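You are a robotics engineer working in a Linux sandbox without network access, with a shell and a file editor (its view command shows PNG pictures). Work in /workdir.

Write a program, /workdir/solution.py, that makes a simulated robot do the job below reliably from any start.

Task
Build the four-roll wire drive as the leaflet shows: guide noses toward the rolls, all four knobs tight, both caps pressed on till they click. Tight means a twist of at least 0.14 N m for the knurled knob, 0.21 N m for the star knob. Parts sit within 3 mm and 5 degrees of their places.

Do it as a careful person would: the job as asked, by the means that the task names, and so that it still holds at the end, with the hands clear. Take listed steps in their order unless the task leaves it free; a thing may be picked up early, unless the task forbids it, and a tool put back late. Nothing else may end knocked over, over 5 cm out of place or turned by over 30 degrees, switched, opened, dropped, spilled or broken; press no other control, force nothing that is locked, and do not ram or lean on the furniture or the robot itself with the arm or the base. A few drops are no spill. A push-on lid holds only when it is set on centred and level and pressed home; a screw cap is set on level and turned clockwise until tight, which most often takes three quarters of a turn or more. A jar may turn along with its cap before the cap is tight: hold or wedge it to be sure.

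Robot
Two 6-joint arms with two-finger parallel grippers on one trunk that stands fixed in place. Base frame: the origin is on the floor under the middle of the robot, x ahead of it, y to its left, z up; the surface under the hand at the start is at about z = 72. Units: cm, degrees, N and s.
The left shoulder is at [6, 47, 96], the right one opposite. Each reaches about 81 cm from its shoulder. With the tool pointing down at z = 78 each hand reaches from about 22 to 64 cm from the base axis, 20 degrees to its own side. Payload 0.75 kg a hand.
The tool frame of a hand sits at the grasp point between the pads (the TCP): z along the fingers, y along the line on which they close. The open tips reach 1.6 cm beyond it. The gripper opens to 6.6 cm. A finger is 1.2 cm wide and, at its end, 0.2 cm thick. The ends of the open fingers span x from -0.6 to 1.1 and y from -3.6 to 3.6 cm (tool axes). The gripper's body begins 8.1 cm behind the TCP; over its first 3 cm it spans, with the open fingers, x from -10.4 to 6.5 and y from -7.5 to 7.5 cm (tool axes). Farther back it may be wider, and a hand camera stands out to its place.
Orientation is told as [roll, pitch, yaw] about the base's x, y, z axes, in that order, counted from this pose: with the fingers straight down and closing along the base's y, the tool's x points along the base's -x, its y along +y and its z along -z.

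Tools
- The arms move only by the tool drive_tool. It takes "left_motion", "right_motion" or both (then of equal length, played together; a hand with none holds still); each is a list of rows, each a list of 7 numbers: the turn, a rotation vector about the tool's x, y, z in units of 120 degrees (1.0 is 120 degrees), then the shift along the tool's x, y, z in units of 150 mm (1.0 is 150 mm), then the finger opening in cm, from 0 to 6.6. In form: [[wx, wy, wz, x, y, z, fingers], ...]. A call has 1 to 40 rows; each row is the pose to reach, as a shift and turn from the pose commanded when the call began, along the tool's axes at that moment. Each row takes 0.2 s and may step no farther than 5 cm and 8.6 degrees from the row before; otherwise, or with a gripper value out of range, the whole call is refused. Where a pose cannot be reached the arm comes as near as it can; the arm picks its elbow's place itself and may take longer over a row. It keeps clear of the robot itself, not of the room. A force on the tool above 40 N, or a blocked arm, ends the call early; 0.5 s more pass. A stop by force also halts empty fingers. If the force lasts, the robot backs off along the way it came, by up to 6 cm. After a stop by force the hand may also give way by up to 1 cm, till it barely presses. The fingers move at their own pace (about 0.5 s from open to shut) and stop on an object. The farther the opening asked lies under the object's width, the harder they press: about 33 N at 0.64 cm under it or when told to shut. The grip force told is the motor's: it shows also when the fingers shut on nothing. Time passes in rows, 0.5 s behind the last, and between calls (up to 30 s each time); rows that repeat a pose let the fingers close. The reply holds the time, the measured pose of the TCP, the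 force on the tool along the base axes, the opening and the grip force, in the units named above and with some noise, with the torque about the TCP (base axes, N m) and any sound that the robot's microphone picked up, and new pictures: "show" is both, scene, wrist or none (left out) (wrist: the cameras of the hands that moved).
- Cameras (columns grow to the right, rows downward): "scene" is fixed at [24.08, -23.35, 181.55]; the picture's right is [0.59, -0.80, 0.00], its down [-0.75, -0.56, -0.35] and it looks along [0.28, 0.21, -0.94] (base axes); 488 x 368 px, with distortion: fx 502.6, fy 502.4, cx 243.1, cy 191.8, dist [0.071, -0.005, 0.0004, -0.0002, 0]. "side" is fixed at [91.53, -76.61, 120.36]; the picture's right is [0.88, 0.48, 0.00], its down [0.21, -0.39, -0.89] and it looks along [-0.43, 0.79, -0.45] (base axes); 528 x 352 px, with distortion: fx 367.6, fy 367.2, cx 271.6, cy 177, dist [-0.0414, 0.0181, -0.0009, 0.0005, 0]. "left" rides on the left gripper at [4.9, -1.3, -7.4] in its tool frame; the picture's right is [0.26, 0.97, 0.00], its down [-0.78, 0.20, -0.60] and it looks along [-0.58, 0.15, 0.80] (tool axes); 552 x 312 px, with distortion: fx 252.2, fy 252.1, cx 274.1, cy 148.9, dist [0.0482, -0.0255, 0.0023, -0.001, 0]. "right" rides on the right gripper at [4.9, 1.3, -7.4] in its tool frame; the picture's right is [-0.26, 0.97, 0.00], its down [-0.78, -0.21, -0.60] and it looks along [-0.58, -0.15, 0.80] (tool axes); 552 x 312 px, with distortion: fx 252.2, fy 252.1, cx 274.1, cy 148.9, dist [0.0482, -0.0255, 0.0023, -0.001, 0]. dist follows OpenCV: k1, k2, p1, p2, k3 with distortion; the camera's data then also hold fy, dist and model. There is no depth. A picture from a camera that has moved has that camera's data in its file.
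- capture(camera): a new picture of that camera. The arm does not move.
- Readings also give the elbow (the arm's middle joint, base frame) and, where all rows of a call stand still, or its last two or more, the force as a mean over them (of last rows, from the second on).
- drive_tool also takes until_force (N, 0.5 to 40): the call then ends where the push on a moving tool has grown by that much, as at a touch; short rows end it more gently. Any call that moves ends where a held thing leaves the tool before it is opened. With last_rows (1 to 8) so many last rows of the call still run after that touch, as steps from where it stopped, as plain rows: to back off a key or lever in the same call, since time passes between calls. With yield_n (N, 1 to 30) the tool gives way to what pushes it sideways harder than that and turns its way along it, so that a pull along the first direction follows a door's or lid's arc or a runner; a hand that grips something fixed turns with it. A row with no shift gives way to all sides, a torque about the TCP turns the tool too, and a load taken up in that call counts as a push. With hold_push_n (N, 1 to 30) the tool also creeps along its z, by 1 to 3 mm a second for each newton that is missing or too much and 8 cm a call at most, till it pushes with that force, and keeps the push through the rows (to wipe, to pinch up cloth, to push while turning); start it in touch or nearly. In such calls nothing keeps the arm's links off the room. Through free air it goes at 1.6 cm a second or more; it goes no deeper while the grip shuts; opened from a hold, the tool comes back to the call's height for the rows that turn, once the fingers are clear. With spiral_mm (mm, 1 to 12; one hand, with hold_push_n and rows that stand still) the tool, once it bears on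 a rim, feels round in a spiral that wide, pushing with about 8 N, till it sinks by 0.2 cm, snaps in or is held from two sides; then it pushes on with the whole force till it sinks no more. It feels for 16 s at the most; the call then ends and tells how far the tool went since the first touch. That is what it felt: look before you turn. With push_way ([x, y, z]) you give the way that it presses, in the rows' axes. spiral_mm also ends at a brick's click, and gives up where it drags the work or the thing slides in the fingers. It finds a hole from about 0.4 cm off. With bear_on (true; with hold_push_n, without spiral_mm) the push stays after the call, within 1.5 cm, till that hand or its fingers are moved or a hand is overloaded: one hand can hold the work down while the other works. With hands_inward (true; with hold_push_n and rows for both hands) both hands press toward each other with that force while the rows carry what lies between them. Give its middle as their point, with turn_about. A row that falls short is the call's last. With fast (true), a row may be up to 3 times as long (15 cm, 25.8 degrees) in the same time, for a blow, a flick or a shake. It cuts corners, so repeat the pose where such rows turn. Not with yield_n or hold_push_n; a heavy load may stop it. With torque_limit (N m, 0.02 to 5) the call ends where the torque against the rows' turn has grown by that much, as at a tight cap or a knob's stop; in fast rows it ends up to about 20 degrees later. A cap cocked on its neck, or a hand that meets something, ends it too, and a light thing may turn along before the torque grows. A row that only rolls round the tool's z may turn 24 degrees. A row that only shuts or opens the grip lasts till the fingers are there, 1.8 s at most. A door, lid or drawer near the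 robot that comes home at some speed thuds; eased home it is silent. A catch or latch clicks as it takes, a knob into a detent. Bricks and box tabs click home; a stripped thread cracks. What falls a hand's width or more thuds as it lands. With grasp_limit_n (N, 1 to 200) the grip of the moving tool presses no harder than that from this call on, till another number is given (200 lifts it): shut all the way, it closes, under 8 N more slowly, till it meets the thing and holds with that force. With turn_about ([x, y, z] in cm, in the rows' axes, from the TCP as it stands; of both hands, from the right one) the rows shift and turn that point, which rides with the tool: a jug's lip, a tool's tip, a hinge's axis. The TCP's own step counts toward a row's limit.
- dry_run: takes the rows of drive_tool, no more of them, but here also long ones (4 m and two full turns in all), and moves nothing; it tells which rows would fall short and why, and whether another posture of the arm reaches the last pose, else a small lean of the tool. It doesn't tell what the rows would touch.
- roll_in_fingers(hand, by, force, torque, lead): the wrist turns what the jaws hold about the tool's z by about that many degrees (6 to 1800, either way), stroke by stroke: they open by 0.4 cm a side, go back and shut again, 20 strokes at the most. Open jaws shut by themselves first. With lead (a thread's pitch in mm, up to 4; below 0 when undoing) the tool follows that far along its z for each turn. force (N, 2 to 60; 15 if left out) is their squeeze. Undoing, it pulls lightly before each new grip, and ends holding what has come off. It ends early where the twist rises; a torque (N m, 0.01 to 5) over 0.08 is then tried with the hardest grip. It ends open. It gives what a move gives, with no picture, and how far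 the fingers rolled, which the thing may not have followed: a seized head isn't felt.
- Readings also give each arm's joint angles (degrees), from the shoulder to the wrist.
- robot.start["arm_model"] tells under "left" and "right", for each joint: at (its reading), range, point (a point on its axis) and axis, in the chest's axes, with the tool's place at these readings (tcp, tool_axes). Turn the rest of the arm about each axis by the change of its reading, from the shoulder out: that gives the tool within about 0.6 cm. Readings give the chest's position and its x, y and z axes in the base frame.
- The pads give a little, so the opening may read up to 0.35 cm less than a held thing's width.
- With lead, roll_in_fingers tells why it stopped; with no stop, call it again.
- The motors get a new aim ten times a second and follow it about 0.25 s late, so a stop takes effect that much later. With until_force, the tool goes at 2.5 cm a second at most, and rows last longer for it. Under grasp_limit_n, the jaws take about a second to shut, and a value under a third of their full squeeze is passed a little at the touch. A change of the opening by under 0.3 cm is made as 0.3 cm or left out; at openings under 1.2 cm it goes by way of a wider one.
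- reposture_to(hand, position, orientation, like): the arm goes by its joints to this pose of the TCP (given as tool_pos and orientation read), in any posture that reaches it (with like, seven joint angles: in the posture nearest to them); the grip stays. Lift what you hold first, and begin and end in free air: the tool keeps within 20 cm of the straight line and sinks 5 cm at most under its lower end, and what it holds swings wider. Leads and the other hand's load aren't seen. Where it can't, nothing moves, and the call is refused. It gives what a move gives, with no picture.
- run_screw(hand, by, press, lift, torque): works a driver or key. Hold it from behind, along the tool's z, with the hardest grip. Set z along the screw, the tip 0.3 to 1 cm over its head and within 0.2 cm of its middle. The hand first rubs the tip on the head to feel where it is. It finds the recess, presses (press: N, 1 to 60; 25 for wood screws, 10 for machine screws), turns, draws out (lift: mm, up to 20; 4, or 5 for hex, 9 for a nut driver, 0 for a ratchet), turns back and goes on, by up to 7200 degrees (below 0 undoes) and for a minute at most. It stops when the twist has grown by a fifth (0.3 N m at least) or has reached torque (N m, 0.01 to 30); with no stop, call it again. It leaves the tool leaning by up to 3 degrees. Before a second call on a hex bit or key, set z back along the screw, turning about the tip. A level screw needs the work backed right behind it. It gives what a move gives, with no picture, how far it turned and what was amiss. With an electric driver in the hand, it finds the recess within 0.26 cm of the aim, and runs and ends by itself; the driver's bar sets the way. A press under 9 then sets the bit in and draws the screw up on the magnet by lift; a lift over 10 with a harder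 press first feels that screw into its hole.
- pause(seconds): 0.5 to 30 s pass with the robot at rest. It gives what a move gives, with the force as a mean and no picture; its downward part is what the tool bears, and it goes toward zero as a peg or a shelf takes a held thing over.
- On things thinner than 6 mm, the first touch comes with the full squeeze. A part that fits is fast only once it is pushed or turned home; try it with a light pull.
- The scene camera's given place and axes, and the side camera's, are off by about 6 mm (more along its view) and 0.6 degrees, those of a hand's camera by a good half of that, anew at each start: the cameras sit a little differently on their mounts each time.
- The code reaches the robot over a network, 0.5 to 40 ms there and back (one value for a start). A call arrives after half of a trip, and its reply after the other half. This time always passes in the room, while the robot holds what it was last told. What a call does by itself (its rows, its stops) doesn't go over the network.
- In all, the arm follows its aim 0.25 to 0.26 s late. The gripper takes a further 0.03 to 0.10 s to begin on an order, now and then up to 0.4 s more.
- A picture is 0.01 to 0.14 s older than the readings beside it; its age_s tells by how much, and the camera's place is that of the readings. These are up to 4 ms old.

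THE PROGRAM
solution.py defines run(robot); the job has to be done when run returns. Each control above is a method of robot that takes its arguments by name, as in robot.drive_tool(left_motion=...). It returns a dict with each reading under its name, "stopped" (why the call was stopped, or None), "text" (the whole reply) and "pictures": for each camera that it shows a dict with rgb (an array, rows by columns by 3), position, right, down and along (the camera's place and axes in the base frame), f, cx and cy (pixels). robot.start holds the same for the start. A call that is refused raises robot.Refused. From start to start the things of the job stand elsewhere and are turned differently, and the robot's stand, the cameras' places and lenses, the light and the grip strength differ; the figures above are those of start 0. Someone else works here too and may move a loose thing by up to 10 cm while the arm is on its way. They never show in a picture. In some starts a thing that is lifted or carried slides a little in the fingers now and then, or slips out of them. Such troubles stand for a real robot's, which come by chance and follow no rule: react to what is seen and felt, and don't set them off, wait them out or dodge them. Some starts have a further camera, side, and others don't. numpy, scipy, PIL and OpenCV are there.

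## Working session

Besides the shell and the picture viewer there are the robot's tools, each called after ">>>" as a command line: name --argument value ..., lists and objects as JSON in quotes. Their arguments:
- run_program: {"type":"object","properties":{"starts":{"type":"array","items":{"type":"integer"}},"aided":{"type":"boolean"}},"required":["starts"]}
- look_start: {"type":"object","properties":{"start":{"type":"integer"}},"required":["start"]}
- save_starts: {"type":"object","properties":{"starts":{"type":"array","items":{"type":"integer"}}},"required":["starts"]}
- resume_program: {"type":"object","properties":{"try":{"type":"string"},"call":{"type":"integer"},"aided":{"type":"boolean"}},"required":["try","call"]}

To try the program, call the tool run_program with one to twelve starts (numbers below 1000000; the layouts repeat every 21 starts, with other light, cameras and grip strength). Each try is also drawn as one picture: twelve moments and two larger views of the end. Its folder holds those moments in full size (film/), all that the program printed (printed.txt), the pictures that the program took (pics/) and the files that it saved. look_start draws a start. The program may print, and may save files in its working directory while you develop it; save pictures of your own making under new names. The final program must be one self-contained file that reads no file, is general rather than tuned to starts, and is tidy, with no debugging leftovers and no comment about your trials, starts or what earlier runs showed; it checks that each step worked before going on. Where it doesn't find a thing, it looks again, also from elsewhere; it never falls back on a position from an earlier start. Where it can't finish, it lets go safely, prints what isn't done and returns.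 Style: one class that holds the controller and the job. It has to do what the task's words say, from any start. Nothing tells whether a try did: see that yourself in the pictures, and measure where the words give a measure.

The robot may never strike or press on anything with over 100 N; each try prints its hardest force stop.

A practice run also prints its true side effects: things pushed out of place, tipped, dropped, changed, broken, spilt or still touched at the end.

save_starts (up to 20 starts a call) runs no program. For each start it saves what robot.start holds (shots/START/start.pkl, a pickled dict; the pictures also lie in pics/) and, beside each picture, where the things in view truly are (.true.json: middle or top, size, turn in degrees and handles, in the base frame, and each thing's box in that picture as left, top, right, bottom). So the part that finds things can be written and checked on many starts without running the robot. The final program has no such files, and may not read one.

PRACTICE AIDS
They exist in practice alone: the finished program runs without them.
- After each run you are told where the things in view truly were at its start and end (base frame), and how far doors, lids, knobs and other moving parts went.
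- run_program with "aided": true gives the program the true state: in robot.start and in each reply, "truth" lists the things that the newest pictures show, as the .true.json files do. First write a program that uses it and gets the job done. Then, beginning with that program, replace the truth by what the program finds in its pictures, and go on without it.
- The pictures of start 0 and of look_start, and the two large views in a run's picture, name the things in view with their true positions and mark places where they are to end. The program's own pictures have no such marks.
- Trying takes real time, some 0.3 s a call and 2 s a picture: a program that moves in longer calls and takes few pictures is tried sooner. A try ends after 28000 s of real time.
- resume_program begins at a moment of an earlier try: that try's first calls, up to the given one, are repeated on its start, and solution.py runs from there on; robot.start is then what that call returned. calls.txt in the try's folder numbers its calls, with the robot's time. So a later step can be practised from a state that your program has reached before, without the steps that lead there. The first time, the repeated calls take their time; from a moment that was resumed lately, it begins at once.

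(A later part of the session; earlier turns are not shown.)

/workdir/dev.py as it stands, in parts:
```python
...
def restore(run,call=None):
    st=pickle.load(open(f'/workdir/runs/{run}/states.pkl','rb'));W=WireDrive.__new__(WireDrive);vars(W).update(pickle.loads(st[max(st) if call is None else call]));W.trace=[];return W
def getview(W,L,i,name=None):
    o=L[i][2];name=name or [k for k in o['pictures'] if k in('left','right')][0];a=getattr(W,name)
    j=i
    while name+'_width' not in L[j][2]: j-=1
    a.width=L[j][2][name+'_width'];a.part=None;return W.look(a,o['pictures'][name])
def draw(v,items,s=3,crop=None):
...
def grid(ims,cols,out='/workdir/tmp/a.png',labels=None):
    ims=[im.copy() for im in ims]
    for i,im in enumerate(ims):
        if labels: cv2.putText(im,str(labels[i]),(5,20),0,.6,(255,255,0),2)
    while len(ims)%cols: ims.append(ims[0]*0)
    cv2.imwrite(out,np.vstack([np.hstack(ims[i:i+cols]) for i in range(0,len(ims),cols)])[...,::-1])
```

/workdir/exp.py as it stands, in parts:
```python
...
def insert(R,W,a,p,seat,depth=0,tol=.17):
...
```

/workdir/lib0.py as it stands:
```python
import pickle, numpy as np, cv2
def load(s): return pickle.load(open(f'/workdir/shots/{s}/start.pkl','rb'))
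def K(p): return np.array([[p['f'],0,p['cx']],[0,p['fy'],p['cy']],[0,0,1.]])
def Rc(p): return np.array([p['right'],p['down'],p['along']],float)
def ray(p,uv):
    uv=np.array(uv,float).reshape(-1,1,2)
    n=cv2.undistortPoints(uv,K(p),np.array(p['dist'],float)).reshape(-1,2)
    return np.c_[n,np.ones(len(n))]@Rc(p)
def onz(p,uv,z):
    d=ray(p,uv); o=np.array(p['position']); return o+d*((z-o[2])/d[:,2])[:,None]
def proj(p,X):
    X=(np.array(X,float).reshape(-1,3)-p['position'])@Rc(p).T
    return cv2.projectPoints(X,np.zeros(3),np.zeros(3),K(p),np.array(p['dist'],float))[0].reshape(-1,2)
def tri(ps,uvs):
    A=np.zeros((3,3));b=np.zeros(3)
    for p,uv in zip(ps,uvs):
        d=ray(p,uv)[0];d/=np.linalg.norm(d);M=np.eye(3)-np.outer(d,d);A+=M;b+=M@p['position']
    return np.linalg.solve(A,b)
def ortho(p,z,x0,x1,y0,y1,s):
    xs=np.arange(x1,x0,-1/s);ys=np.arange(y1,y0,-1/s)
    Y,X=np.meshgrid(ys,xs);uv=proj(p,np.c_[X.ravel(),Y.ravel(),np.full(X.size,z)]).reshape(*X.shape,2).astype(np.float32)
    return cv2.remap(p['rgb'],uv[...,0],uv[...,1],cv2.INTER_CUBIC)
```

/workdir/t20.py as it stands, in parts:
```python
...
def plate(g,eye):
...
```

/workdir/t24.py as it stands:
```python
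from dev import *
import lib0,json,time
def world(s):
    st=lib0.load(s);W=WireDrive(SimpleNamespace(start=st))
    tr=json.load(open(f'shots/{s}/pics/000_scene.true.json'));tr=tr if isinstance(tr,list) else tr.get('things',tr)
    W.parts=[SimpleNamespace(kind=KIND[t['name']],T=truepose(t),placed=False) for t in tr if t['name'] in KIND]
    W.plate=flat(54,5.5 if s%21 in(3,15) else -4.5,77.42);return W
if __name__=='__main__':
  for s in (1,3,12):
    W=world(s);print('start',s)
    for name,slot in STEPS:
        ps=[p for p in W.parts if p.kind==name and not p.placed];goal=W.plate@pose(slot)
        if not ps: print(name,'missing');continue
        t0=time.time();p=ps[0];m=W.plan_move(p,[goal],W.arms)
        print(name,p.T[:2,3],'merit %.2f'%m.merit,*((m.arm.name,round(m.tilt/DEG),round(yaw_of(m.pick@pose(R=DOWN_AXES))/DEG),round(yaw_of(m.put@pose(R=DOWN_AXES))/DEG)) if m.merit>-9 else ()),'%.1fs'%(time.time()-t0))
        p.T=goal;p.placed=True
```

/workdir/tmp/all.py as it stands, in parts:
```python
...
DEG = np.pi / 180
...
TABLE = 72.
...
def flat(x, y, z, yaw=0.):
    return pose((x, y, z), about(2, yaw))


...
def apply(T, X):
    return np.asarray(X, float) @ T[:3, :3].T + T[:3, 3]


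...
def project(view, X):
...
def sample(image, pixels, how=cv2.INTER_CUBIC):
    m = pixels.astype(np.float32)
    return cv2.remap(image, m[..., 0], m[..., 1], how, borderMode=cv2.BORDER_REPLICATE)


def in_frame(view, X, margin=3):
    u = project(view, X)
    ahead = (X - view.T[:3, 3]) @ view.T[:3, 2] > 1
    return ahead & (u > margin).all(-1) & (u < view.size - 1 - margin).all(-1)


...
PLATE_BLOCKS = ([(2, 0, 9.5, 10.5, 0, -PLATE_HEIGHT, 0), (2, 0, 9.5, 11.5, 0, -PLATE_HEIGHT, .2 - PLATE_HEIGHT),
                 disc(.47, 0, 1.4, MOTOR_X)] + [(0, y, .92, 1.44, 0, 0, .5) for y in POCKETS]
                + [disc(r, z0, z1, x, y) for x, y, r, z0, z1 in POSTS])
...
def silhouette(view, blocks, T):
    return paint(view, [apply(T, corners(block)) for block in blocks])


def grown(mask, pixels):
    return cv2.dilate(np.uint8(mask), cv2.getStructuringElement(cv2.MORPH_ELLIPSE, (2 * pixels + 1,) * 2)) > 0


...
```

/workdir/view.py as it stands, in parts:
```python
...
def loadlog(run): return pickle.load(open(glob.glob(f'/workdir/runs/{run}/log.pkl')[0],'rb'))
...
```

```bash
cd /workdir; cat exp.py; cat mk.py; cat dev.py; cat vw.py
```

```text
def parts_from_truth(W,truth):
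    d=W.plate@inv(flat(54,5.5 if W.plate[1,3]>0 else -4.5,77.42))
    for t in truth:
        if t['name'] in KIND and t['foot_top_z'][0]<72.3:
            T=d@truepose(t);k=KIND[t['name']];old=[p for p in W.parts if p.kind==k and not p.placed]
            near=[p for p in old if np.linalg.norm(p.T[:2,3]-T[:2,3])<2]
            if near: continue
            if len([p for p in W.parts if p.kind==k])<sum(n==k for n,_ in STEPS): W.parts.append(SimpleNamespace(kind=k,T=T,placed=False))
            elif old: min(old,key=lambda p:np.linalg.norm(p.T[:2,3]-T[:2,3])).T=T;print('moved',k)
def setup(R,W):
    for a in W.arms: W.park(a)
    W.plate_guess=W.guess_plate();W.set_calibration(W.calibration)
    for a in W.arms: W.make_room(a);print(W.calibrate_arm(a))
    print(sh(W.plate));
    parts_from_truth(W,R.start['truth'])
def tr(W,name):
    return [(t['centre'],t['yaw'],t['tilt']) for t in W.reply.get('truth',[]) if KIND.get(t['name'])==name]
def fetch(R,W,p,m):
    W.stage='pick '+p.kind
    if W.pick(p,m): return True
    print('pick failed');W.park(m.arm);parts_from_truth(W,R.capture(camera='scene')['truth'])
def seat_for(a,m,goal):
    want=m.put@a.held;per=KINDS[a.part.kind].period
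    yaw=yaw_of(inv(goal)@want);yaw=yaw-wrap(yaw,per) if per else yaw
    return goal@flat(0,0,0,yaw)
def bring(R,W,name,slot):
    goal=W.plate@pose(slot)
    for attempt in range(5):
        ps=[p for p in W.parts if p.kind==name and not p.placed]
        if not ps:
            parts_from_truth(W,R.capture(camera='scene')['truth']+R.capture(camera='right')['truth']);continue
        m,p=max([(W.plan_move(p,goal),p) for p in ps],key=lambda e:e[0].merit)
        if m.merit<.3:
            r,rp=max([(W.plan_relay(p,goal),p) for p in ps],key=lambda e:e[0].merit)
            if r.merit>m.merit+.15:
                print('--- relay',name,r.arm.name,'merit %.2f'%r.merit,m.merit,'tilt',r.tilt/DEG,sh(r.goal))
                if fetch(R,W,rp,r): W.stage='relay';W.put_down(r.arm,seat_for(r.arm,r,r.goal))
                continue
        if m.merit<-.3: print('---',name,'no plan',m.merit);return None
        a=m.arm
        print('---',name,a.name,'merit %.2f'%m.merit,'tilt',m.tilt/DEG)
        if fetch(R,W,p,m): break
    else: return None
    seat=seat_for(a,m,goal);W.stage='over '+name
    W.travel(a,lifted(seat@inv(a.held),KINDS[name].entry+1.))
    if not W.measure_hold(a,W.both_views(a)) and a.width<.5: raise RuntimeError('lost')
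    return a,p,seat
def extra(W): return [l for l in W.reply['text'].split('\n') if not l.startswith(('left_','right_','time','chest','truth')) and 'joints allow' not in l]
def insert(R,W,a,p,seat,depth=0,tol=.17):
    W.stage='insert';e=KINDS[p.kind].entry;point=apply(a.held,(6.76,0,0) if p.kind=='arm' else (0,0,0))
    for k in range(3):
        W.hover(a,lifted(seat@inv(a.held),e+.35),point,.07)
        for j in range(3):
            h=W.lower(a,seat,depth)
            if h<depth+tol: return True
            t=W.reply['time'];W.push_down(a,6,spiral_mm=3);h2=p.T[2,3]-seat[2,3]
            print('  spiral',sh(inv(seat)@p.T),W.reply['time']-t,extra(W),tr(W,p.kind))
            if h2>h-.15: break
        W.both_views(a)
        W.glide(a,lifted(W.tool(a),e+1.-h2));W.glide(a,lifted(seat@inv(a.held),e+1.));W.measure_hold(a,W.both_views(a))
    return False
def release(R,W,a,p,seat):
    W.stage='release';W.let_go(a);p.T=seat;p.placed=True
    v=W.anchor(W.look(W.other(a)))
    f=W.find_part(p,v,10);print('after',f and (round(f.share,2),sh(inv(seat)@f.T)),tr(W,p.kind))
def report(W,a,p,seat,label): print(label,sh(inv(seat)@W.tool(a)@W.hold),W.reply[a.name+'_torque'],W.reply[a.name+'_force'],a.width,[t for t in tr(W,p.kind) if np.hypot(*(t[0][:2]-seat[:2,3]))<2],extra(W))
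def strokes(R,W,a,p,seat):
    W.stage='turn';axis=seat[:3,3];w=KINDS[p.kind].width;T0=W.tool(a);z=p.T[2,3]-seat[2,3];a.trim=np.zeros(6);W.hold=a.held
    def at(ang,dz=0): return joints_for(a,pose(axis+UP*dz)@flat(0,0,0,ang*DEG)@pose(-axis)@T0)
    W.follow(a,[at(x,-.3) for x in 18*ease(5)]);report(W,a,p,seat,'back')
    W.follow(a,[at(x,-.3) for x in 18-36*ease(8)]);report(W,a,p,seat,'first')
    W.follow(a,[at(-18,d) for d in (.2,.4,.6,.6)]);report(W,a,p,seat,'pull')
    W.follow(a,[at(-18,d) for d in (.3,0,-.2,-.2)]);report(W,a,p,seat,'down')
    W.let_go(a);p.T=seat;p.placed=True
    s=W.plan_strokes(p,seat,W.arms);print('strokes',s.arm.name,s.tilt/DEG,s.middle/DEG,s.half/DEG);a=s.arm;W.make_room(a)
    def at(ang): return pose(axis+UP*max(z,0))@grasp(p.kind,s.middle+ang*s.half,s.tilt)[0]
    W.travel(a,lifted(at(1),2),grips=w+.9);W.glide(a,at(1),.7);W.hold=inv(at(0))@lifted(seat,z)
    n=int(2*s.half/(7*DEG)*1.2)+1
    for k in range(70):
        W.fingers(a,0)
        ok=W.follow(a,[joints_for(a,at(x)) for x in 1-2*ease(n)],torque_limit=.25);z-=2*s.half/(2*np.pi)*.1
        report(W,a,p,seat,'stroke %d'%k)
        if not ok: break
        W.follow(a,[a.q]+[joints_for(a,at(x)) for x in -1+2*ease(n)],grips=w+.9)
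    R.mark('tight')
    W.fingers(a,w+.9);h=(yaw_of(W.tool(a)@pose(R=DOWN_AXES))-s.middle)/s.half
    W.follow(a,[joints_for(a,at(x)) for x in h+(1-h)*ease(n)]);W.fingers(a,0);report(W,a,p,seat,'regrip')
    for d in (1,2,3,4,6,8,10,13,16,20,25,30):
        W.follow(a,[joints_for(a,at(1-d*DEG/s.half))]*2);report(W,a,p,seat,'  step %d'%d)
    a.part=p;a.held=inv(W.tool(a))@seat;W.let_go(a);p.T=seat
def do(R,W,name,slot):
    o=bring(R,W,name,slot)
    if o is None: return True
    a,p,seat=o;W.job=o;R.mark('over '+name)
    if not insert(R,W,a,p,seat,{'knurl':.68,'star':.8,'cap':.5}.get(name,0)): R.mark('stuck '+name);return False
    if name in('knurl','star'): R.mark('on thread');strokes(R,W,a,p,seat);R.mark('done '+name);return True
    if name=='cap':
        W.hold=a.held;W.both_views(a)
        for f in (6,12,18,26):
            W.push_down(a,f);report(W,a,p,seat,'push %d'%f)
    release(R,W,a,p,seat);R.mark('done '+name);return True
import sys,glob,pickle,base64,zlib
# mk.py experiment.py [run call]
s=''.join(open(f).read() for f in sorted(glob.glob('src/[a-x]_*.py')))+'\n'+open(sys.argv[1]).read()
if len(sys.argv)>2:
    st=pickle.load(open(f'runs/{sys.argv[2]}/states.pkl','rb'));s+='\nSTATE=%r\n'%base64.b64encode(zlib.compress(st[int(sys.argv[3])])).decode()+'CALL0=%s\n'%sys.argv[-1]
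open('solution.py','w').write(s);compile(s,'solution.py','exec')
import glob
open('/workdir/tmp/all.py','w').write(''.join(open(f).read() for f in sorted(glob.glob('/workdir/src/[a-x]_*.py'))))
exec(compile(open('/workdir/tmp/all.py').read(),'/workdir/tmp/all.py','exec'))
from view import *
def restore(run,call=None):
    st=pickle.load(open(f'/workdir/runs/{run}/states.pkl','rb'));W=WireDrive.__new__(WireDrive);vars(W).update(pickle.loads(st[max(st) if call is None else call]));W.trace=[];return W
def getview(W,L,i,name=None):
    o=L[i][2];name=name or [k for k in o['pictures'] if k in('left','right')][0];a=getattr(W,name)
    j=i
    while name+'_width' not in L[j][2]: j-=1
    a.width=L[j][2][name+'_width'];a.part=None;return W.look(a,o['pictures'][name])
def draw(v,items,s=3,crop=None):
    im=cv2.resize(v.rgb.astype(np.uint8),None,fx=s,fy=s,interpolation=cv2.INTER_CUBIC)
    for model,T,col in items:
        E=visible_edges(v,model,T)
        if not len(E): continue
        u,t,n=edge_pixels(v,E,T)
        for a,b in zip(u,t):
            a=(a+.5)*s-.5;cv2.line(im,tuple(((a-b*2)*16).astype(int).tolist()),tuple(((a+b*2)*16).astype(int).tolist()),col,1,cv2.LINE_AA,4)
    if crop is not None:
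        c=(project(v,crop[0])*s).astype(int);r=crop[1];im=np.pad(im,((r,r),(r,r),(0,0)));c=np.clip(c,0,v.size*s).astype(int);im=im[c[1]:c[1]+2*r,c[0]:c[0]+2*r]
    return np.ascontiguousarray(im[::-1,::-1])
def grid(ims,cols,out='/workdir/tmp/a.png',labels=None):
    ims=[im.copy() for im in ims]
    for i,im in enumerate(ims):
        if labels: cv2.putText(im,str(labels[i]),(5,20),0,.6,(255,255,0),2)
    while len(ims)%cols: ims.append(ims[0]*0)
    cv2.imwrite(out,np.vstack([np.hstack(ims[i:i+cols]) for i in range(0,len(ims),cols)])[...,::-1])
import sys
from dev import *
# vw.py run calls... : wrist pictures with the models as the program believed them
def state_at(run,i):
    st=pickle.load(open(f'runs/{run}/states.pkl','rb'));ks=[k for k in st if k>=i] or [max(st)];return restore(run,min(ks))
if __name__=='__main__':
    run=sys.argv[1];L=loadlog(run);ims=[];lab=[];plain='-p' in sys.argv;A=[a for a in sys.argv[2:] if a[0]!='-']
    calls=[i for a in A for i in (range(int(a.split(':')[0]),min(len(L),int(a.split(':')[1])+1)) if ':' in a else [int(a)])]
    calls=[i for i in calls if any(k in (L[i][2].get('pictures') or {}) for k in('left','right'))]
    for i in calls:
        W=state_at(run,i);W.set_calibration(L[i][3]['cal']);v=getview(W,L,i);j=min(i+1,len(L)-1)
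        items=[] if plain else [(part_model(k),T,(0,255,255)) for k,T in L[j][3]['parts']]+[(plate_model,W.plate,(0,255,0))]
        if L[j][3].get('held') and not plain: k,H=L[j][3]['held'][v.arm.side<0] or (None,None);items+=[(part_model(k),v.tool@H,(255,0,255))] if k else []
        z=3 if '-z' in sys.argv else 2
        ims.append(draw(v,items,z,(apply(v.tool,(0,0,1.5)),240)) if '-f' not in sys.argv else draw(v,items,1.15));lab.append(f"{i} {L[i][3]['note']}")
    grid(ims,4 if '-f' not in sys.argv else 3,labels=lab)
```

```bash
cd /workdir; cat t45.py; cat t44.py | head -40; cat exp3.py; cat view.py; ls shots | wc -l; ls runs; python - <<'E'
import json,glob
for s in range(21):
    ts=[]
    for f in glob.glob(f'shots/{s}/pics/*.true.json'):
        d=json.load(open(f)); ts+= d if isinstance(d,list) else d.get('things',[])
    seen=set()
    out=[]
    for t in ts:
        if t['name'] not in seen and not any(k in t['name'] for k in('guide','gear','roll','knob','cap','arm','pinion')):
            seen.add(t['name']);out.append((t['name'],t.get('centre'),t.get('size'),t.get('yaw'),t.get('tilt')))
    print(s,out)
E
```

```text
from dev import *
from t44 import truths
import sys
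for d in sorted(glob.glob('runs/019_*'))[int(sys.argv[1])::2]:
    run=d[5:];L=loadlog(run);W=restore(run);W.parts=[];P=truths(L,W);res={j:[] for j in range(len(P))};other=[];t0=time.time()
    for i,l in enumerate(L):
        if i and l[0]=='drive_tool' and l[2].get('pictures') and l[3]['note']=='survey':
            v=getview(W,L,i);pl=grown(silhouette(v,PLATE_BLOCKS[:2],W.plate),2);read_tones(v,v.free&~pl)
            v.blockers+= [block_planes(b,W.plate) for b in PLATE_BLOCKS[:2]]
            for s,k,T in spot_parts(v):
                j=min(range(len(P)),key=lambda j:np.linalg.norm(P[j][1][:2,3]-T[:2,3]));e=np.linalg.norm(P[j][1][:2,3]-T[:2,3])
                if P[j][0]==k and e<1.2: res[j].append((s,e,wrap(yaw_of(T)-yaw_of(P[j][1]),KINDS[k].period)/DEG if KINDS[k].period>2 else 0))
                elif s>.06: other.append('%s %.2f (%.0f,%.0f)%s'%(k,s,*T[:2,3],'~'+P[j][0] if e<4 else ''))
    print(run,'%.1fs'%(time.time()-t0),'; '.join('%s %d %.2f %.1f %.0f'%(P[j][0],len(r),*max(r)) if r else P[j][0]+' NONE' for j,r in res.items() if not r or max(r)[0]<.5 or max(r)[1]>.45 or abs(max(r)[2])>4));print('   other',other)
from dev import *
import types
def truths(L,W):
    T0=W.plate@inv(flat(54,5.5 if W.plate[1,3]>0 else -4.5,77.42));return [(KIND[t['name']],T0@truepose(t)) for t in L[0][2]['truth'] if t['name'] in KIND]
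def tones(view,plate):
    """Colours relative to the table around them: redness, blueness, brightness (logarithms)."""
    image=np.log(cv2.GaussianBlur(view.rgb,(0,0),.8)+6)
    tone=np.dstack([image[...,0]-image[...,1],image[...,2]-image[...,1],image.mean(2)])
    pixels=np.stack(np.meshgrid(*[np.arange(0,n,4) for n in view.size]),-1)
    way=rays(view,pixels);eye=view.T[:3,3];X=eye+way*((TABLE-eye[2])/np.minimum(way[:,2],-.01))[:,None]
    small=tone[::4,::4]
    bare=((X[:,0]>26)&(X[:,0]<68)&(np.abs(X[:,1])<48)&~hidden(X,eye,view.blockers+[block_planes(b,plate,.5) for b in PLATE_BLOCKS[:2]])).reshape(small.shape[:2])
    if bare.sum()<200: return None
    table=np.median(small[bare],0)
    for sigma,slack in ((12,(.06,.1,.5)),(5,(.03,.05,.15))):
        w=np.float32(bare&(np.abs(small-table)<slack).all(2))[...,None]
        table=(cv2.GaussianBlur(small*w,(0,0),sigma)+.01*table)/(cv2.GaussianBlur(w,(0,0),sigma)[...,None]+.01)
    return tone-cv2.resize(np.float32(table),tuple(map(int,view.size)))
if __name__=='__main__':
  S={};ims=[]
  for d in sorted(glob.glob('runs/019_*')):
    run=d[5:];L=loadlog(run);W=restore(run);W.parts=[];P=truths(L,W)
    for i,l in enumerate(L):
        if i and l[0]=='drive_tool' and l[2].get('pictures'):
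            v=getview(W,L,i);t=tones(v,W.plate)
            if t is None: continue
            if l[3]['note']=='survey' and run[-2:]=='27': ims.append(np.ascontiguousarray(np.clip(128+t[::-1,::-1]*(400,400,150),0,255).astype(np.uint8)))
            for k,T in P:
                r={'pinion':1.1,'gear':1.3,'drive':1.1,'press':1.2,'knurl':.75,'cap':.4,'star':1.1,'arm':.7}.get(k,.25);h={'arm':1}.get(k,KINDS[k].height)
                X=apply(T,np.c_[circle(r,8,*( (1.8,0) if k=='arm' else (0,0))),np.full(8,h)]);
                if in_frame(v,X).all() and not hidden(X,v.T[:3,3],v.blockers+[block_planes(b,W.plate,.5) for b in PLATE_BLOCKS[:2]]).any():
                    S.setdefault(k,[]).append(np.median(sample(t,project(v,X)[None])[0],0))
  for k,s in S.items(): print(k.ljust(7),len(s),np.median(s,0),np.percentile(s,3,0),np.percentile(s,97,0))
  grid(ims,4)
def experiment(R,W):
    for a in W.arms: W.park(a)
    W.plate_guess=W.guess_plate();W.set_calibration(W.calibration)
    for a in W.arms:
        W.make_room(a);W.stage='cal';print(W.calibrate_arm(a));W.stage='survey'
        for x,y,h,t,d in ((63,16,-20,0,32),(42,12,-10,-14,30),(44,32,0,-14,30),(63,36,-5,0,32)):
            T=W.viewpoint(a,np.array([x,y*a.side,TABLE]),h*a.side*DEG,t*DEG,d)
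            print(reach_margin(joints_for(a,T)),T[:3,3]);W.travel(a,T,0.,rest=2,show='wrist')
import sys,cv2,numpy as np,pickle,glob
def loadlog(run): return pickle.load(open(glob.glob(f'/workdir/runs/{run}/log.pkl')[0],'rb'))
def tile(ims,out,cols=3,scale=None,labels=None,flip=True):
    L=[]; scale=scale or 3.45/cols
    for i,im in enumerate(ims):
        if flip and im.shape[1]==552: im=im[::-1,::-1]
        H,W=int(312*scale),int(552*scale)
        s=min(W/im.shape[1],H/im.shape[0]); im=cv2.resize(im[...,::-1],None,fx=s,fy=s,interpolation=cv2.INTER_CUBIC)
        c=np.zeros((H,W,3),np.uint8); c[:im.shape[0],:im.shape[1]]=im[:H,:W]
        if labels: cv2.putText(c,str(labels[i]),(5,20),0,.6,(0,255,255),2)
        L.append(c)
    while len(L)%cols: L.append(L[0]*0)
    cv2.imwrite(out,np.vstack([np.hstack(L[i:i+cols]) for i in range(0,len(L),cols)]))
40
003_start12
004_start0
005_start0
005_start12
006_start12
007_start1
008_start1
009_start1
010_start1
011_start1
012_start1
013_start1
014_start1
015_start19
015_start2
015_start3
016_start2
017_start2
018_start4
019_start14
019_start18
019_start19
019_start27
019_start3
019_start30
019_start33
0 []
1 []
2 []
3 []
4 []
5 []
6 []
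7 []
8 []
9 []
10 []
11 []
12 []
13 []
14 []
15 []
16 []
17 []
18 []
19 []
20 []
```

```bash
cd /workdir; ls shots/0 shots/0/pics; python - <<'E'
import json,glob
d=json.load(open(glob.glob('shots/0/pics/*scene.true.json')[0]));print(type(d), d if not isinstance(d,list) else d[0])
E
cat t33.py; python - <<'E'
import sys;sys.path.insert(0,'/workdir')
from dev import *
ims=[]
for s in (0,3,5,14,18,19,27,30):
    st=pickle.load(open(f'shots/{s}/start.pkl','rb'));ims.append(cv2.resize(np.uint8(st['pictures']['scene']['rgb']),None,fx=1,fy=1))
grid(ims,4)
E
```

```text
shots/0:
pics
start.pkl

shots/0/pics:
000_left.json
000_left.png
000_left.true.json
000_right.json
000_right.png
000_right.true.json
000_scene.json
000_scene.png
000_scene.true.json
000_side.json
000_side.png
000_side.true.json
<class 'dict'> {'time_s': 0.0, 'things': [{'name': 'motor pinion', 'centre': [39.8, 3.7, 72.5], 'size': [3.5, 3.5, 1.0], 'yaw': -59.0, 'tilt': 0, 'foot_top_z': [72.0, 73.0], 'box': [178, 234, 186, 251]}, {'name': 'inlet wire guide', 'centre': [39.7, 26.4, 73.3], 'size': [3.5, 1.2, 2.6], 'yaw': -64.0, 'tilt': 0, 'foot_top_z': [72.0, 74.6], 'box': [100, 180, 116, 190]}, {'name': 'middle wire guide', 'centre': [49.6, 26.6, 73.3], 'size': [2.2, 1.2, 2.6], 'yaw': -71.0, 'tilt': 0, 'foot_top_z': [72.0, 74.6], 'box': [130, 148, 143, 159]}, {'name': 'outlet wire guide', 'centre': [58.3, 22.8, 73.3], 'size': [3.5, 1.2, 2.6], 'yaw': -75.0, 'tilt': 0, 'foot_top_z': [72.0, 74.6], 'box': [165, 131, 180, 143]}, {'name': 'drive gear', 'centre': [54.9, 12.2, 72.5], 'size': [4.3, 4.3, 1.0], 'yaw': -112.0, 'tilt': 0, 'foot_top_z': [72.0, 73.0], 'box': [189, 162, 209, 181]}, {'name': 'drive roll', 'centre': [45.6, 18.9, 72.6], 'size': [4.0, 4.0, 1.2], 'yaw': -103.0, 'tilt': 0, 'foot_top_z': [72.0, 73.2],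 'box': [142, 176, 160, 194]}, {'name': 'pressure arm', 'centre': [37.0, -8.6, 73.5], 'size': [2.2, 9.1, 3.0], 'yaw': -90.0, 'tilt': 0, 'foot_top_z': [72.0, 75.0], 'box': [209, 265, 240, 304]}, {'name': 'pressure roll', 'centre': [37.9, -18.0, 72.6], 'size': [4.0, 4.0, 1.2], 'yaw': -85.0, 'tilt': 0, 'foot_top_z': [72.0, 73.2], 'box': [251, 298, 270, 318]}, {'name': 'drive gear', 'centre': [63.5, 14.6, 72.5], 'size': [4.3, 4.3, 1.0], 'yaw': -85.0, 'tilt': 0, 'foot_top_z': [72.0, 73.0], 'box': [203, 130, 222, 149]}, {'name': 'drive roll', 'centre': [69.0, 21.9, 72.6], 'size': [4.0, 4.0, 1.2], 'yaw': -77.0, 'tilt': 0, 'foot_top_z': [72.0, 73.2], 'box': [195, 100, 211, 115]}, {'name': 'pressure arm', 'centre': [50.6, -20.1, 73.5], 'size': [2.2, 9.1, 3.0], 'yaw': -81.0, 'tilt': 0, 'foot_top_z': [72.0, 75.0], 'box': [289, 246, 316, 287]}, {'name': 'pressure roll', 'centre': [56.1, -28.7, 72.6], 'size': [4.0, 4.0, 1.2], 'yaw': -97.0, 'tilt': 0, 'foot_top_z': [72.0, 73.2], 'box': [339, 259, 359, 278]}, {'name': 'knurled knob', 'centre': [52.4, 22.1, 72.7], 'size': [2.6, 2.6, 1.4], 'yaw': -87.0, 'tilt': 0, 'foot_top_z': [72.0, 73.4], 'box': [153, 150, 165, 162]}, {'name': 'star knob', 'centre': [62.7, -22.3, 73.0], 'size': [3.2, 3.2, 2.0], 'yaw': -113.0, 'tilt': 0, 'foot_top_z': [72.0, 74.0], 'box': [334, 220, 348, 236]}, {'name': 'axle cap', 'centre': [51.3, -34.3, 72.7], 'size': [1.8, 1.8, 1.4], 'yaw': -69.0, 'tilt': 0, 'foot_top_z': [72.0, 73.4], 'box': [355, 297, 365, 307]}, {'name': 'knurled knob', 'centre': [48.2, 38.4, 72.7], 'size': [2.6, 2.6, 1.4], 'yaw': -73.0, 'tilt': 0, 'foot_top_z': [72.0, 73.4], 'box': [89, 127, 101, 138]}]}
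from t24 import *
for s in range(21):
    W=world(s);out=[]
    for name,slot in STEPS:
        ps=[p for p in W.parts if p.kind==name and not p.placed];goal=W.plate@pose(slot)
        if not ps: continue
        m,p=max([(W.plan_move(p,goal),p) for p in ps],key=lambda e:e[0].merit);tag=''
        if m.merit<.3:
            r,rp=max([(W.plan_relay(p,goal),p) for p in ps],key=lambda e:e[0].merit)
            if r.merit>m.merit+.15: m,p,tag=r,rp,'R'
        out.append('%s%s %.1f'%(name[:3],tag,m.merit)+('!!'+str(p.T[:2,3]) if m.merit<.2 else ''))
        p.T=goal;p.placed=True
    print(s,' '.join(out))
```

View /workdir/tmp/a.png

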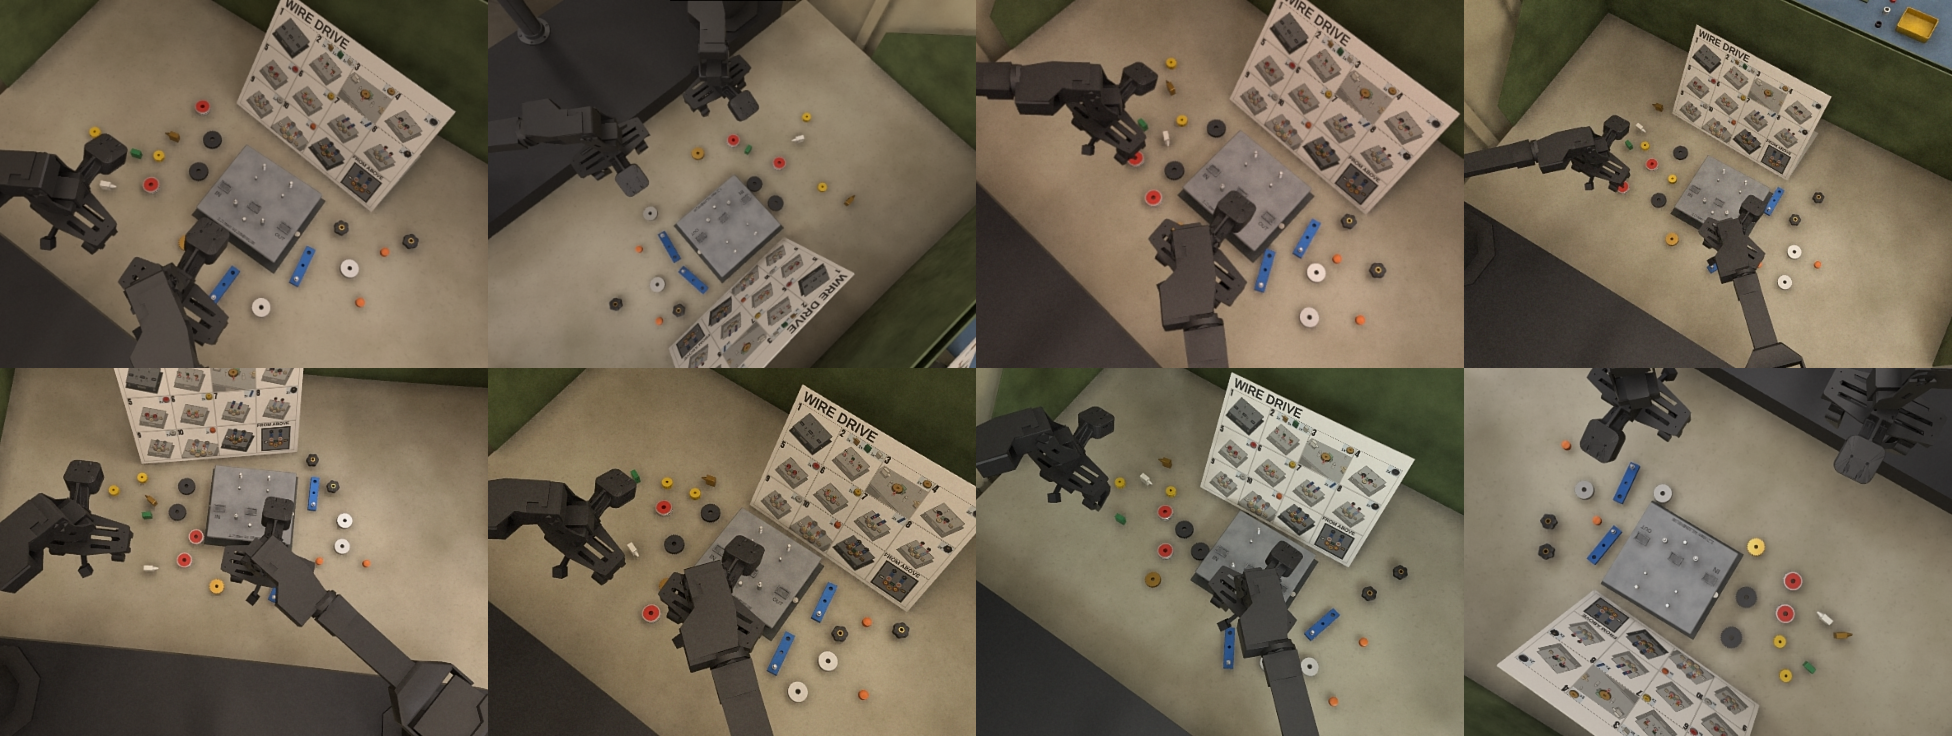

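```bash
cd /workdir; cat t24.py | head -40; grep -l -i leaflet t*.py old/* 2>/dev/null; python - <<'E'
import json,glob
names=set()
for f in glob.glob('shots/*/pics/*.true.json'):
    for t in json.load(open(f))['things']: names.add(t['name'])
print(names)
E
```

```text
from dev import *
import lib0,json,time
def world(s):
    st=lib0.load(s);W=WireDrive(SimpleNamespace(start=st))
    tr=json.load(open(f'shots/{s}/pics/000_scene.true.json'));tr=tr if isinstance(tr,list) else tr.get('things',tr)
    W.parts=[SimpleNamespace(kind=KIND[t['name']],T=truepose(t),placed=False) for t in tr if t['name'] in KIND]
    W.plate=flat(54,5.5 if s%21 in(3,15) else -4.5,77.42);return W
if __name__=='__main__':
  for s in (1,3,12):
    W=world(s);print('start',s)
    for name,slot in STEPS:
        ps=[p for p in W.parts if p.kind==name and not p.placed];goal=W.plate@pose(slot)
        if not ps: print(name,'missing');continue
        t0=time.time();p=ps[0];m=W.plan_move(p,[goal],W.arms)
        print(name,p.T[:2,3],'merit %.2f'%m.merit,*((m.arm.name,round(m.tilt/DEG),round(yaw_of(m.pick@pose(R=DOWN_AXES))/DEG),round(yaw_of(m.put@pose(R=DOWN_AXES))/DEG)) if m.merit>-9 else ()),'%.1fs'%(time.time()-t0))
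        p.T=goal;p.placed=True
{'star knob', 'outlet wire guide', 'axle cap', 'drive roll', 'inlet wire guide', 'pressure roll', 'middle wire guide', 'drive gear', 'pressure arm', 'knurled knob', 'motor pinion'}
```

```bash
cd /workdir; python - <<'E'
import sys;sys.path.insert(0,'/workdir')
from dev import *
ims=[]
for run in ('019_start14','019_start18'):
  L=loadlog(run);W=restore(run)
  for i,l in enumerate(L):
    if i and l[0]=='drive_tool' and l[2].get('pictures') and l[3]['note']=='survey':
        v=getview(W,L,i);ims.append(draw(v,[],.88))
grid(ims,4)
E
```

```text
(no output)
```

View /workdir/tmp/a.png

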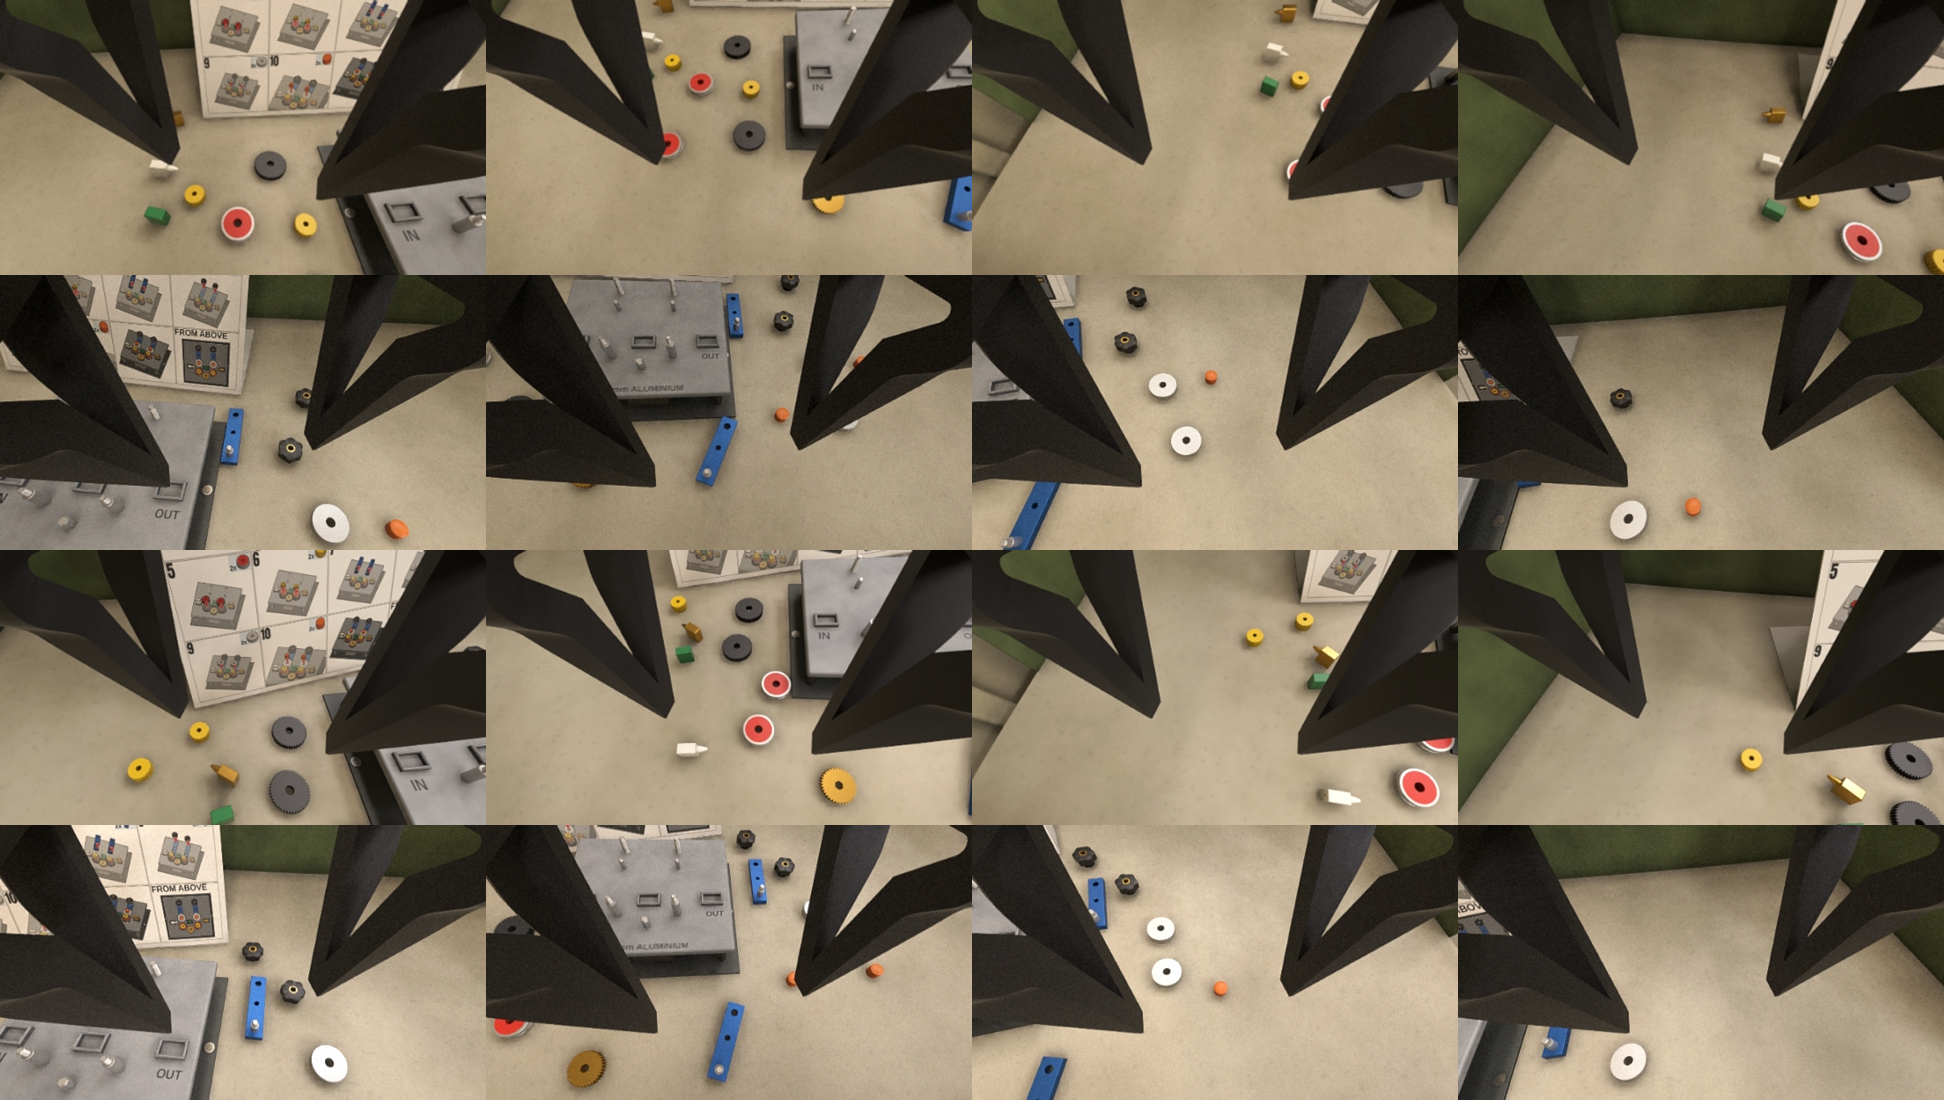

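```bash
cd /workdir; cat > t46.py <<'E'
from dev import *
def sweep(views,x,lean,ys,zs):
    Y,Z=np.meshgrid(ys,zs);X=np.dstack([x+np.tan(lean)*(Z-TABLE),Y,Z]);tot=0;sq=0;n=0
    for v in views:
        u=project(v,X);m=np.float32(in_frame(v,X)&(sample(v.mask,u,cv2.INTER_NEAREST)>0))
        g=sample(v.hp,u,cv2.INTER_LINEAR)*m;tot=tot+g;sq=sq+g*g;n=n+m
    return (tot*tot-sq)/np.maximum(n-1,1)/np.maximum(n,1),n,tot/np.maximum(n,1)
ims=[]
for d in sorted(glob.glob('runs/019_*')):
    run=d[5:];L=loadlog(run);W=restore(run);W.parts=[];V=[]
    for i,l in enumerate(L):
        if i and l[0]=='drive_tool' and l[2].get('pictures'):
            v=getview(W,L,i);v.mask=np.uint8(v.free&~grown(silhouette(v,PLATE_BLOCKS,W.plate),3))
            g=np.log(v.rgb.mean(2)+8);v.hp=np.tanh(8*(cv2.GaussianBlur(g,(0,0),1.5)-cv2.GaussianBlur(g,(0,0),4)));V.append(v)
    ys,zs=np.arange(-40,40,.25),np.arange(86,72,-.25)
    S=np.array([[sweep(V,x,l*DEG,ys,zs)[0].mean() for x in np.arange(64,82,.5)] for l in (0,5,10,15,20,25)])
    l,x=np.unravel_index(S.argmax(),S.shape);print(run,l*5,64+x*.5,S.max(),np.median(S),W.plate[:2,3],S.max(1)*100)
    s,n,m=sweep(V,64+x*.5,l*5*DEG,ys,zs)
    ims+=[np.dstack([np.uint8(np.clip(a,0,255))]*3).repeat(2,0).repeat(2,1) for a in (128+128*m,s*600,n*30)]
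grid(ims,3)
E
python t46.py
```

```text
019_start14 25 73.5 0.11542154 0.018846953 [54.18 -4.52] [ 6.52  7.35  8.30  9.27 10.40 11.54]
019_start18 25 71.5 0.06640017 0.024706453 [53.77 -4.64] [5.58 5.91 6.00 6.15 6.29 6.64]
019_start19 25 68.5 0.097519316 0.009376161 [53.92 -4.65] [4.92 5.73 6.53 7.43 8.52 9.75]
019_start27 25 70.0 0.10337779 0.0129898 [55.20 -4.42] [ 5.27  5.88  6.87  7.83  9.18 10.34]
019_start3 25 70.0 0.110425495 0.008132628 [54.54  5.87] [ 5.46  6.16  6.98  8.20  9.72 11.04]
019_start30 25 70.0 0.08345415 0.010648956 [54.21 -4.55] [4.90 5.41 6.02 6.73 7.68 8.35]
019_start33 25 73.5 0.096393764 0.01954091 [53.87 -4.40] [6.14 6.84 7.85 8.77 9.40 9.64]
```

View /workdir/tmp/a.png

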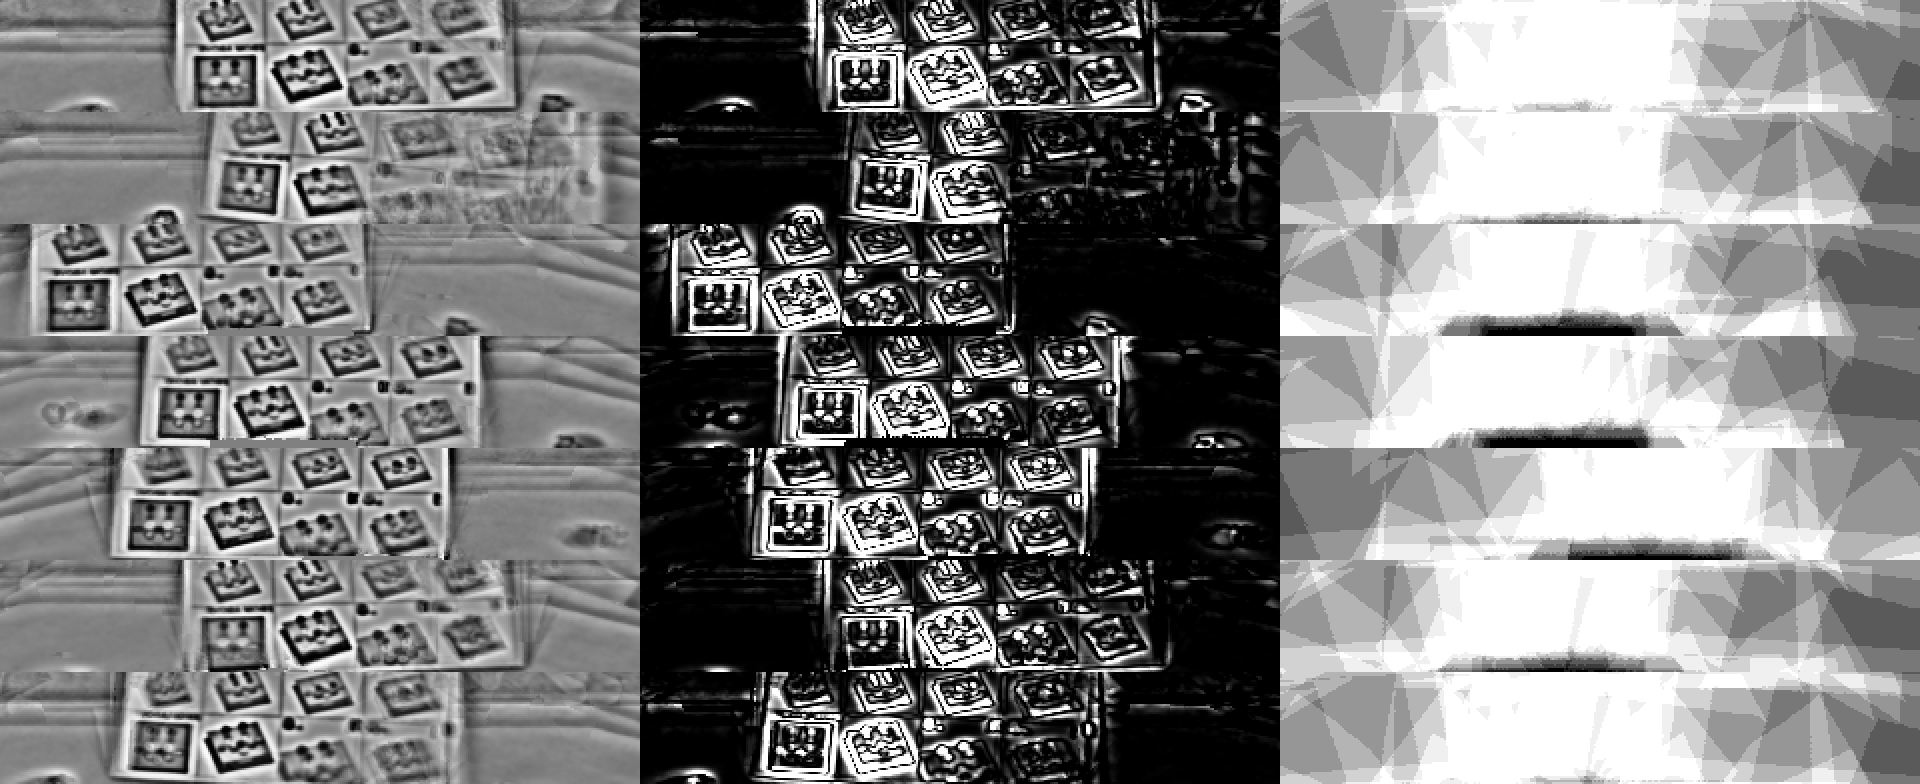

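```bash
cd /workdir; cat > t46.py <<'E'
from dev import *
from scipy.optimize import minimize
def sweep(views,x,lean,yaw,ys,zs):
    Y,Z=np.meshgrid(ys,zs);X=apply(flat(x,0,TABLE,yaw),np.dstack([np.sin(lean)*Z,Y,np.cos(lean)*Z]));tot=0;sq=0;n=0
    for v in views:
        u=project(v,X);m=np.float32(in_frame(v,X)&(sample(v.mask,u,cv2.INTER_NEAREST)>0))
        g=sample(v.hp,u,cv2.INTER_LINEAR)*m;tot=tot+g;sq=sq+g*g;n=n+m
    return (tot*tot-sq)/np.maximum(n-1,1)/np.maximum(n,1),n,tot/np.maximum(n,1)
ims=[]
for d in sorted(glob.glob('runs/019_*')):
    run=d[5:];L=loadlog(run);W=restore(run);W.parts=[];V=[]
    for i,l in enumerate(L):
        if i and l[0]=='drive_tool' and l[2].get('pictures'):
            v=getview(W,L,i);v.mask=np.uint8(v.free&~grown(silhouette(v,PLATE_BLOCKS,W.plate),3))
            g=np.log(v.rgb.mean(2)+8);v.hp=np.tanh(8*(cv2.GaussianBlur(g,(0,0),1.5)-cv2.GaussianBlur(g,(0,0),4)));V.append(v)
    ys,zs=np.arange(-40,40,.5),np.arange(18,0,-.5)
    f=lambda p:-sweep(V,p[0],p[1]*DEG,p[2]*DEG,ys,zs)[0].mean()
    p=min([(x,30,a) for x in np.arange(64,80,1.) for a in (-10,-5,0,5,10)],key=f)
    r=minimize(f,p,method='Nelder-Mead',options=dict(initial_simplex=np.vstack([p,p+np.diag([.7,4,2])]),maxfev=100));p=r.x;print(run,p,r.fun,W.plate[:2,3])
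    s,n,m=sweep(V,p[0],p[1]*DEG,p[2]*DEG,np.arange(-40,40,.25),np.arange(32,-2,-.25))
    ims+=[np.dstack([np.uint8(np.clip(a,0,255))]*3) for a in (128+128*m,s*600)]
grid(ims,6)
E
time python t46.py
```

```text
019_start14 [72.49 32.03 -2.91] -0.14020800590515137 [54.18 -4.52]
019_start18 [69.81 31.30 10.54] -0.13151012361049652 [53.77 -4.64]
019_start19 [68.49 31.21 -2.63] -0.12447357177734375 [53.92 -4.65]
019_start27 [69.57 28.70  1.93] -0.12144771218299866 [55.20 -4.42]
019_start3 [69.52 28.36  1.69] -0.13128307461738586 [54.54  5.87]
019_start30 [69.61 28.57 -3.63] -0.11536826938390732 [54.21 -4.55]
019_start33 [71.54 31.70  5.23] -0.14458933472633362 [53.87 -4.40]
real	0m16.479s
user	0m16.527s
sys	0m0.087s
```

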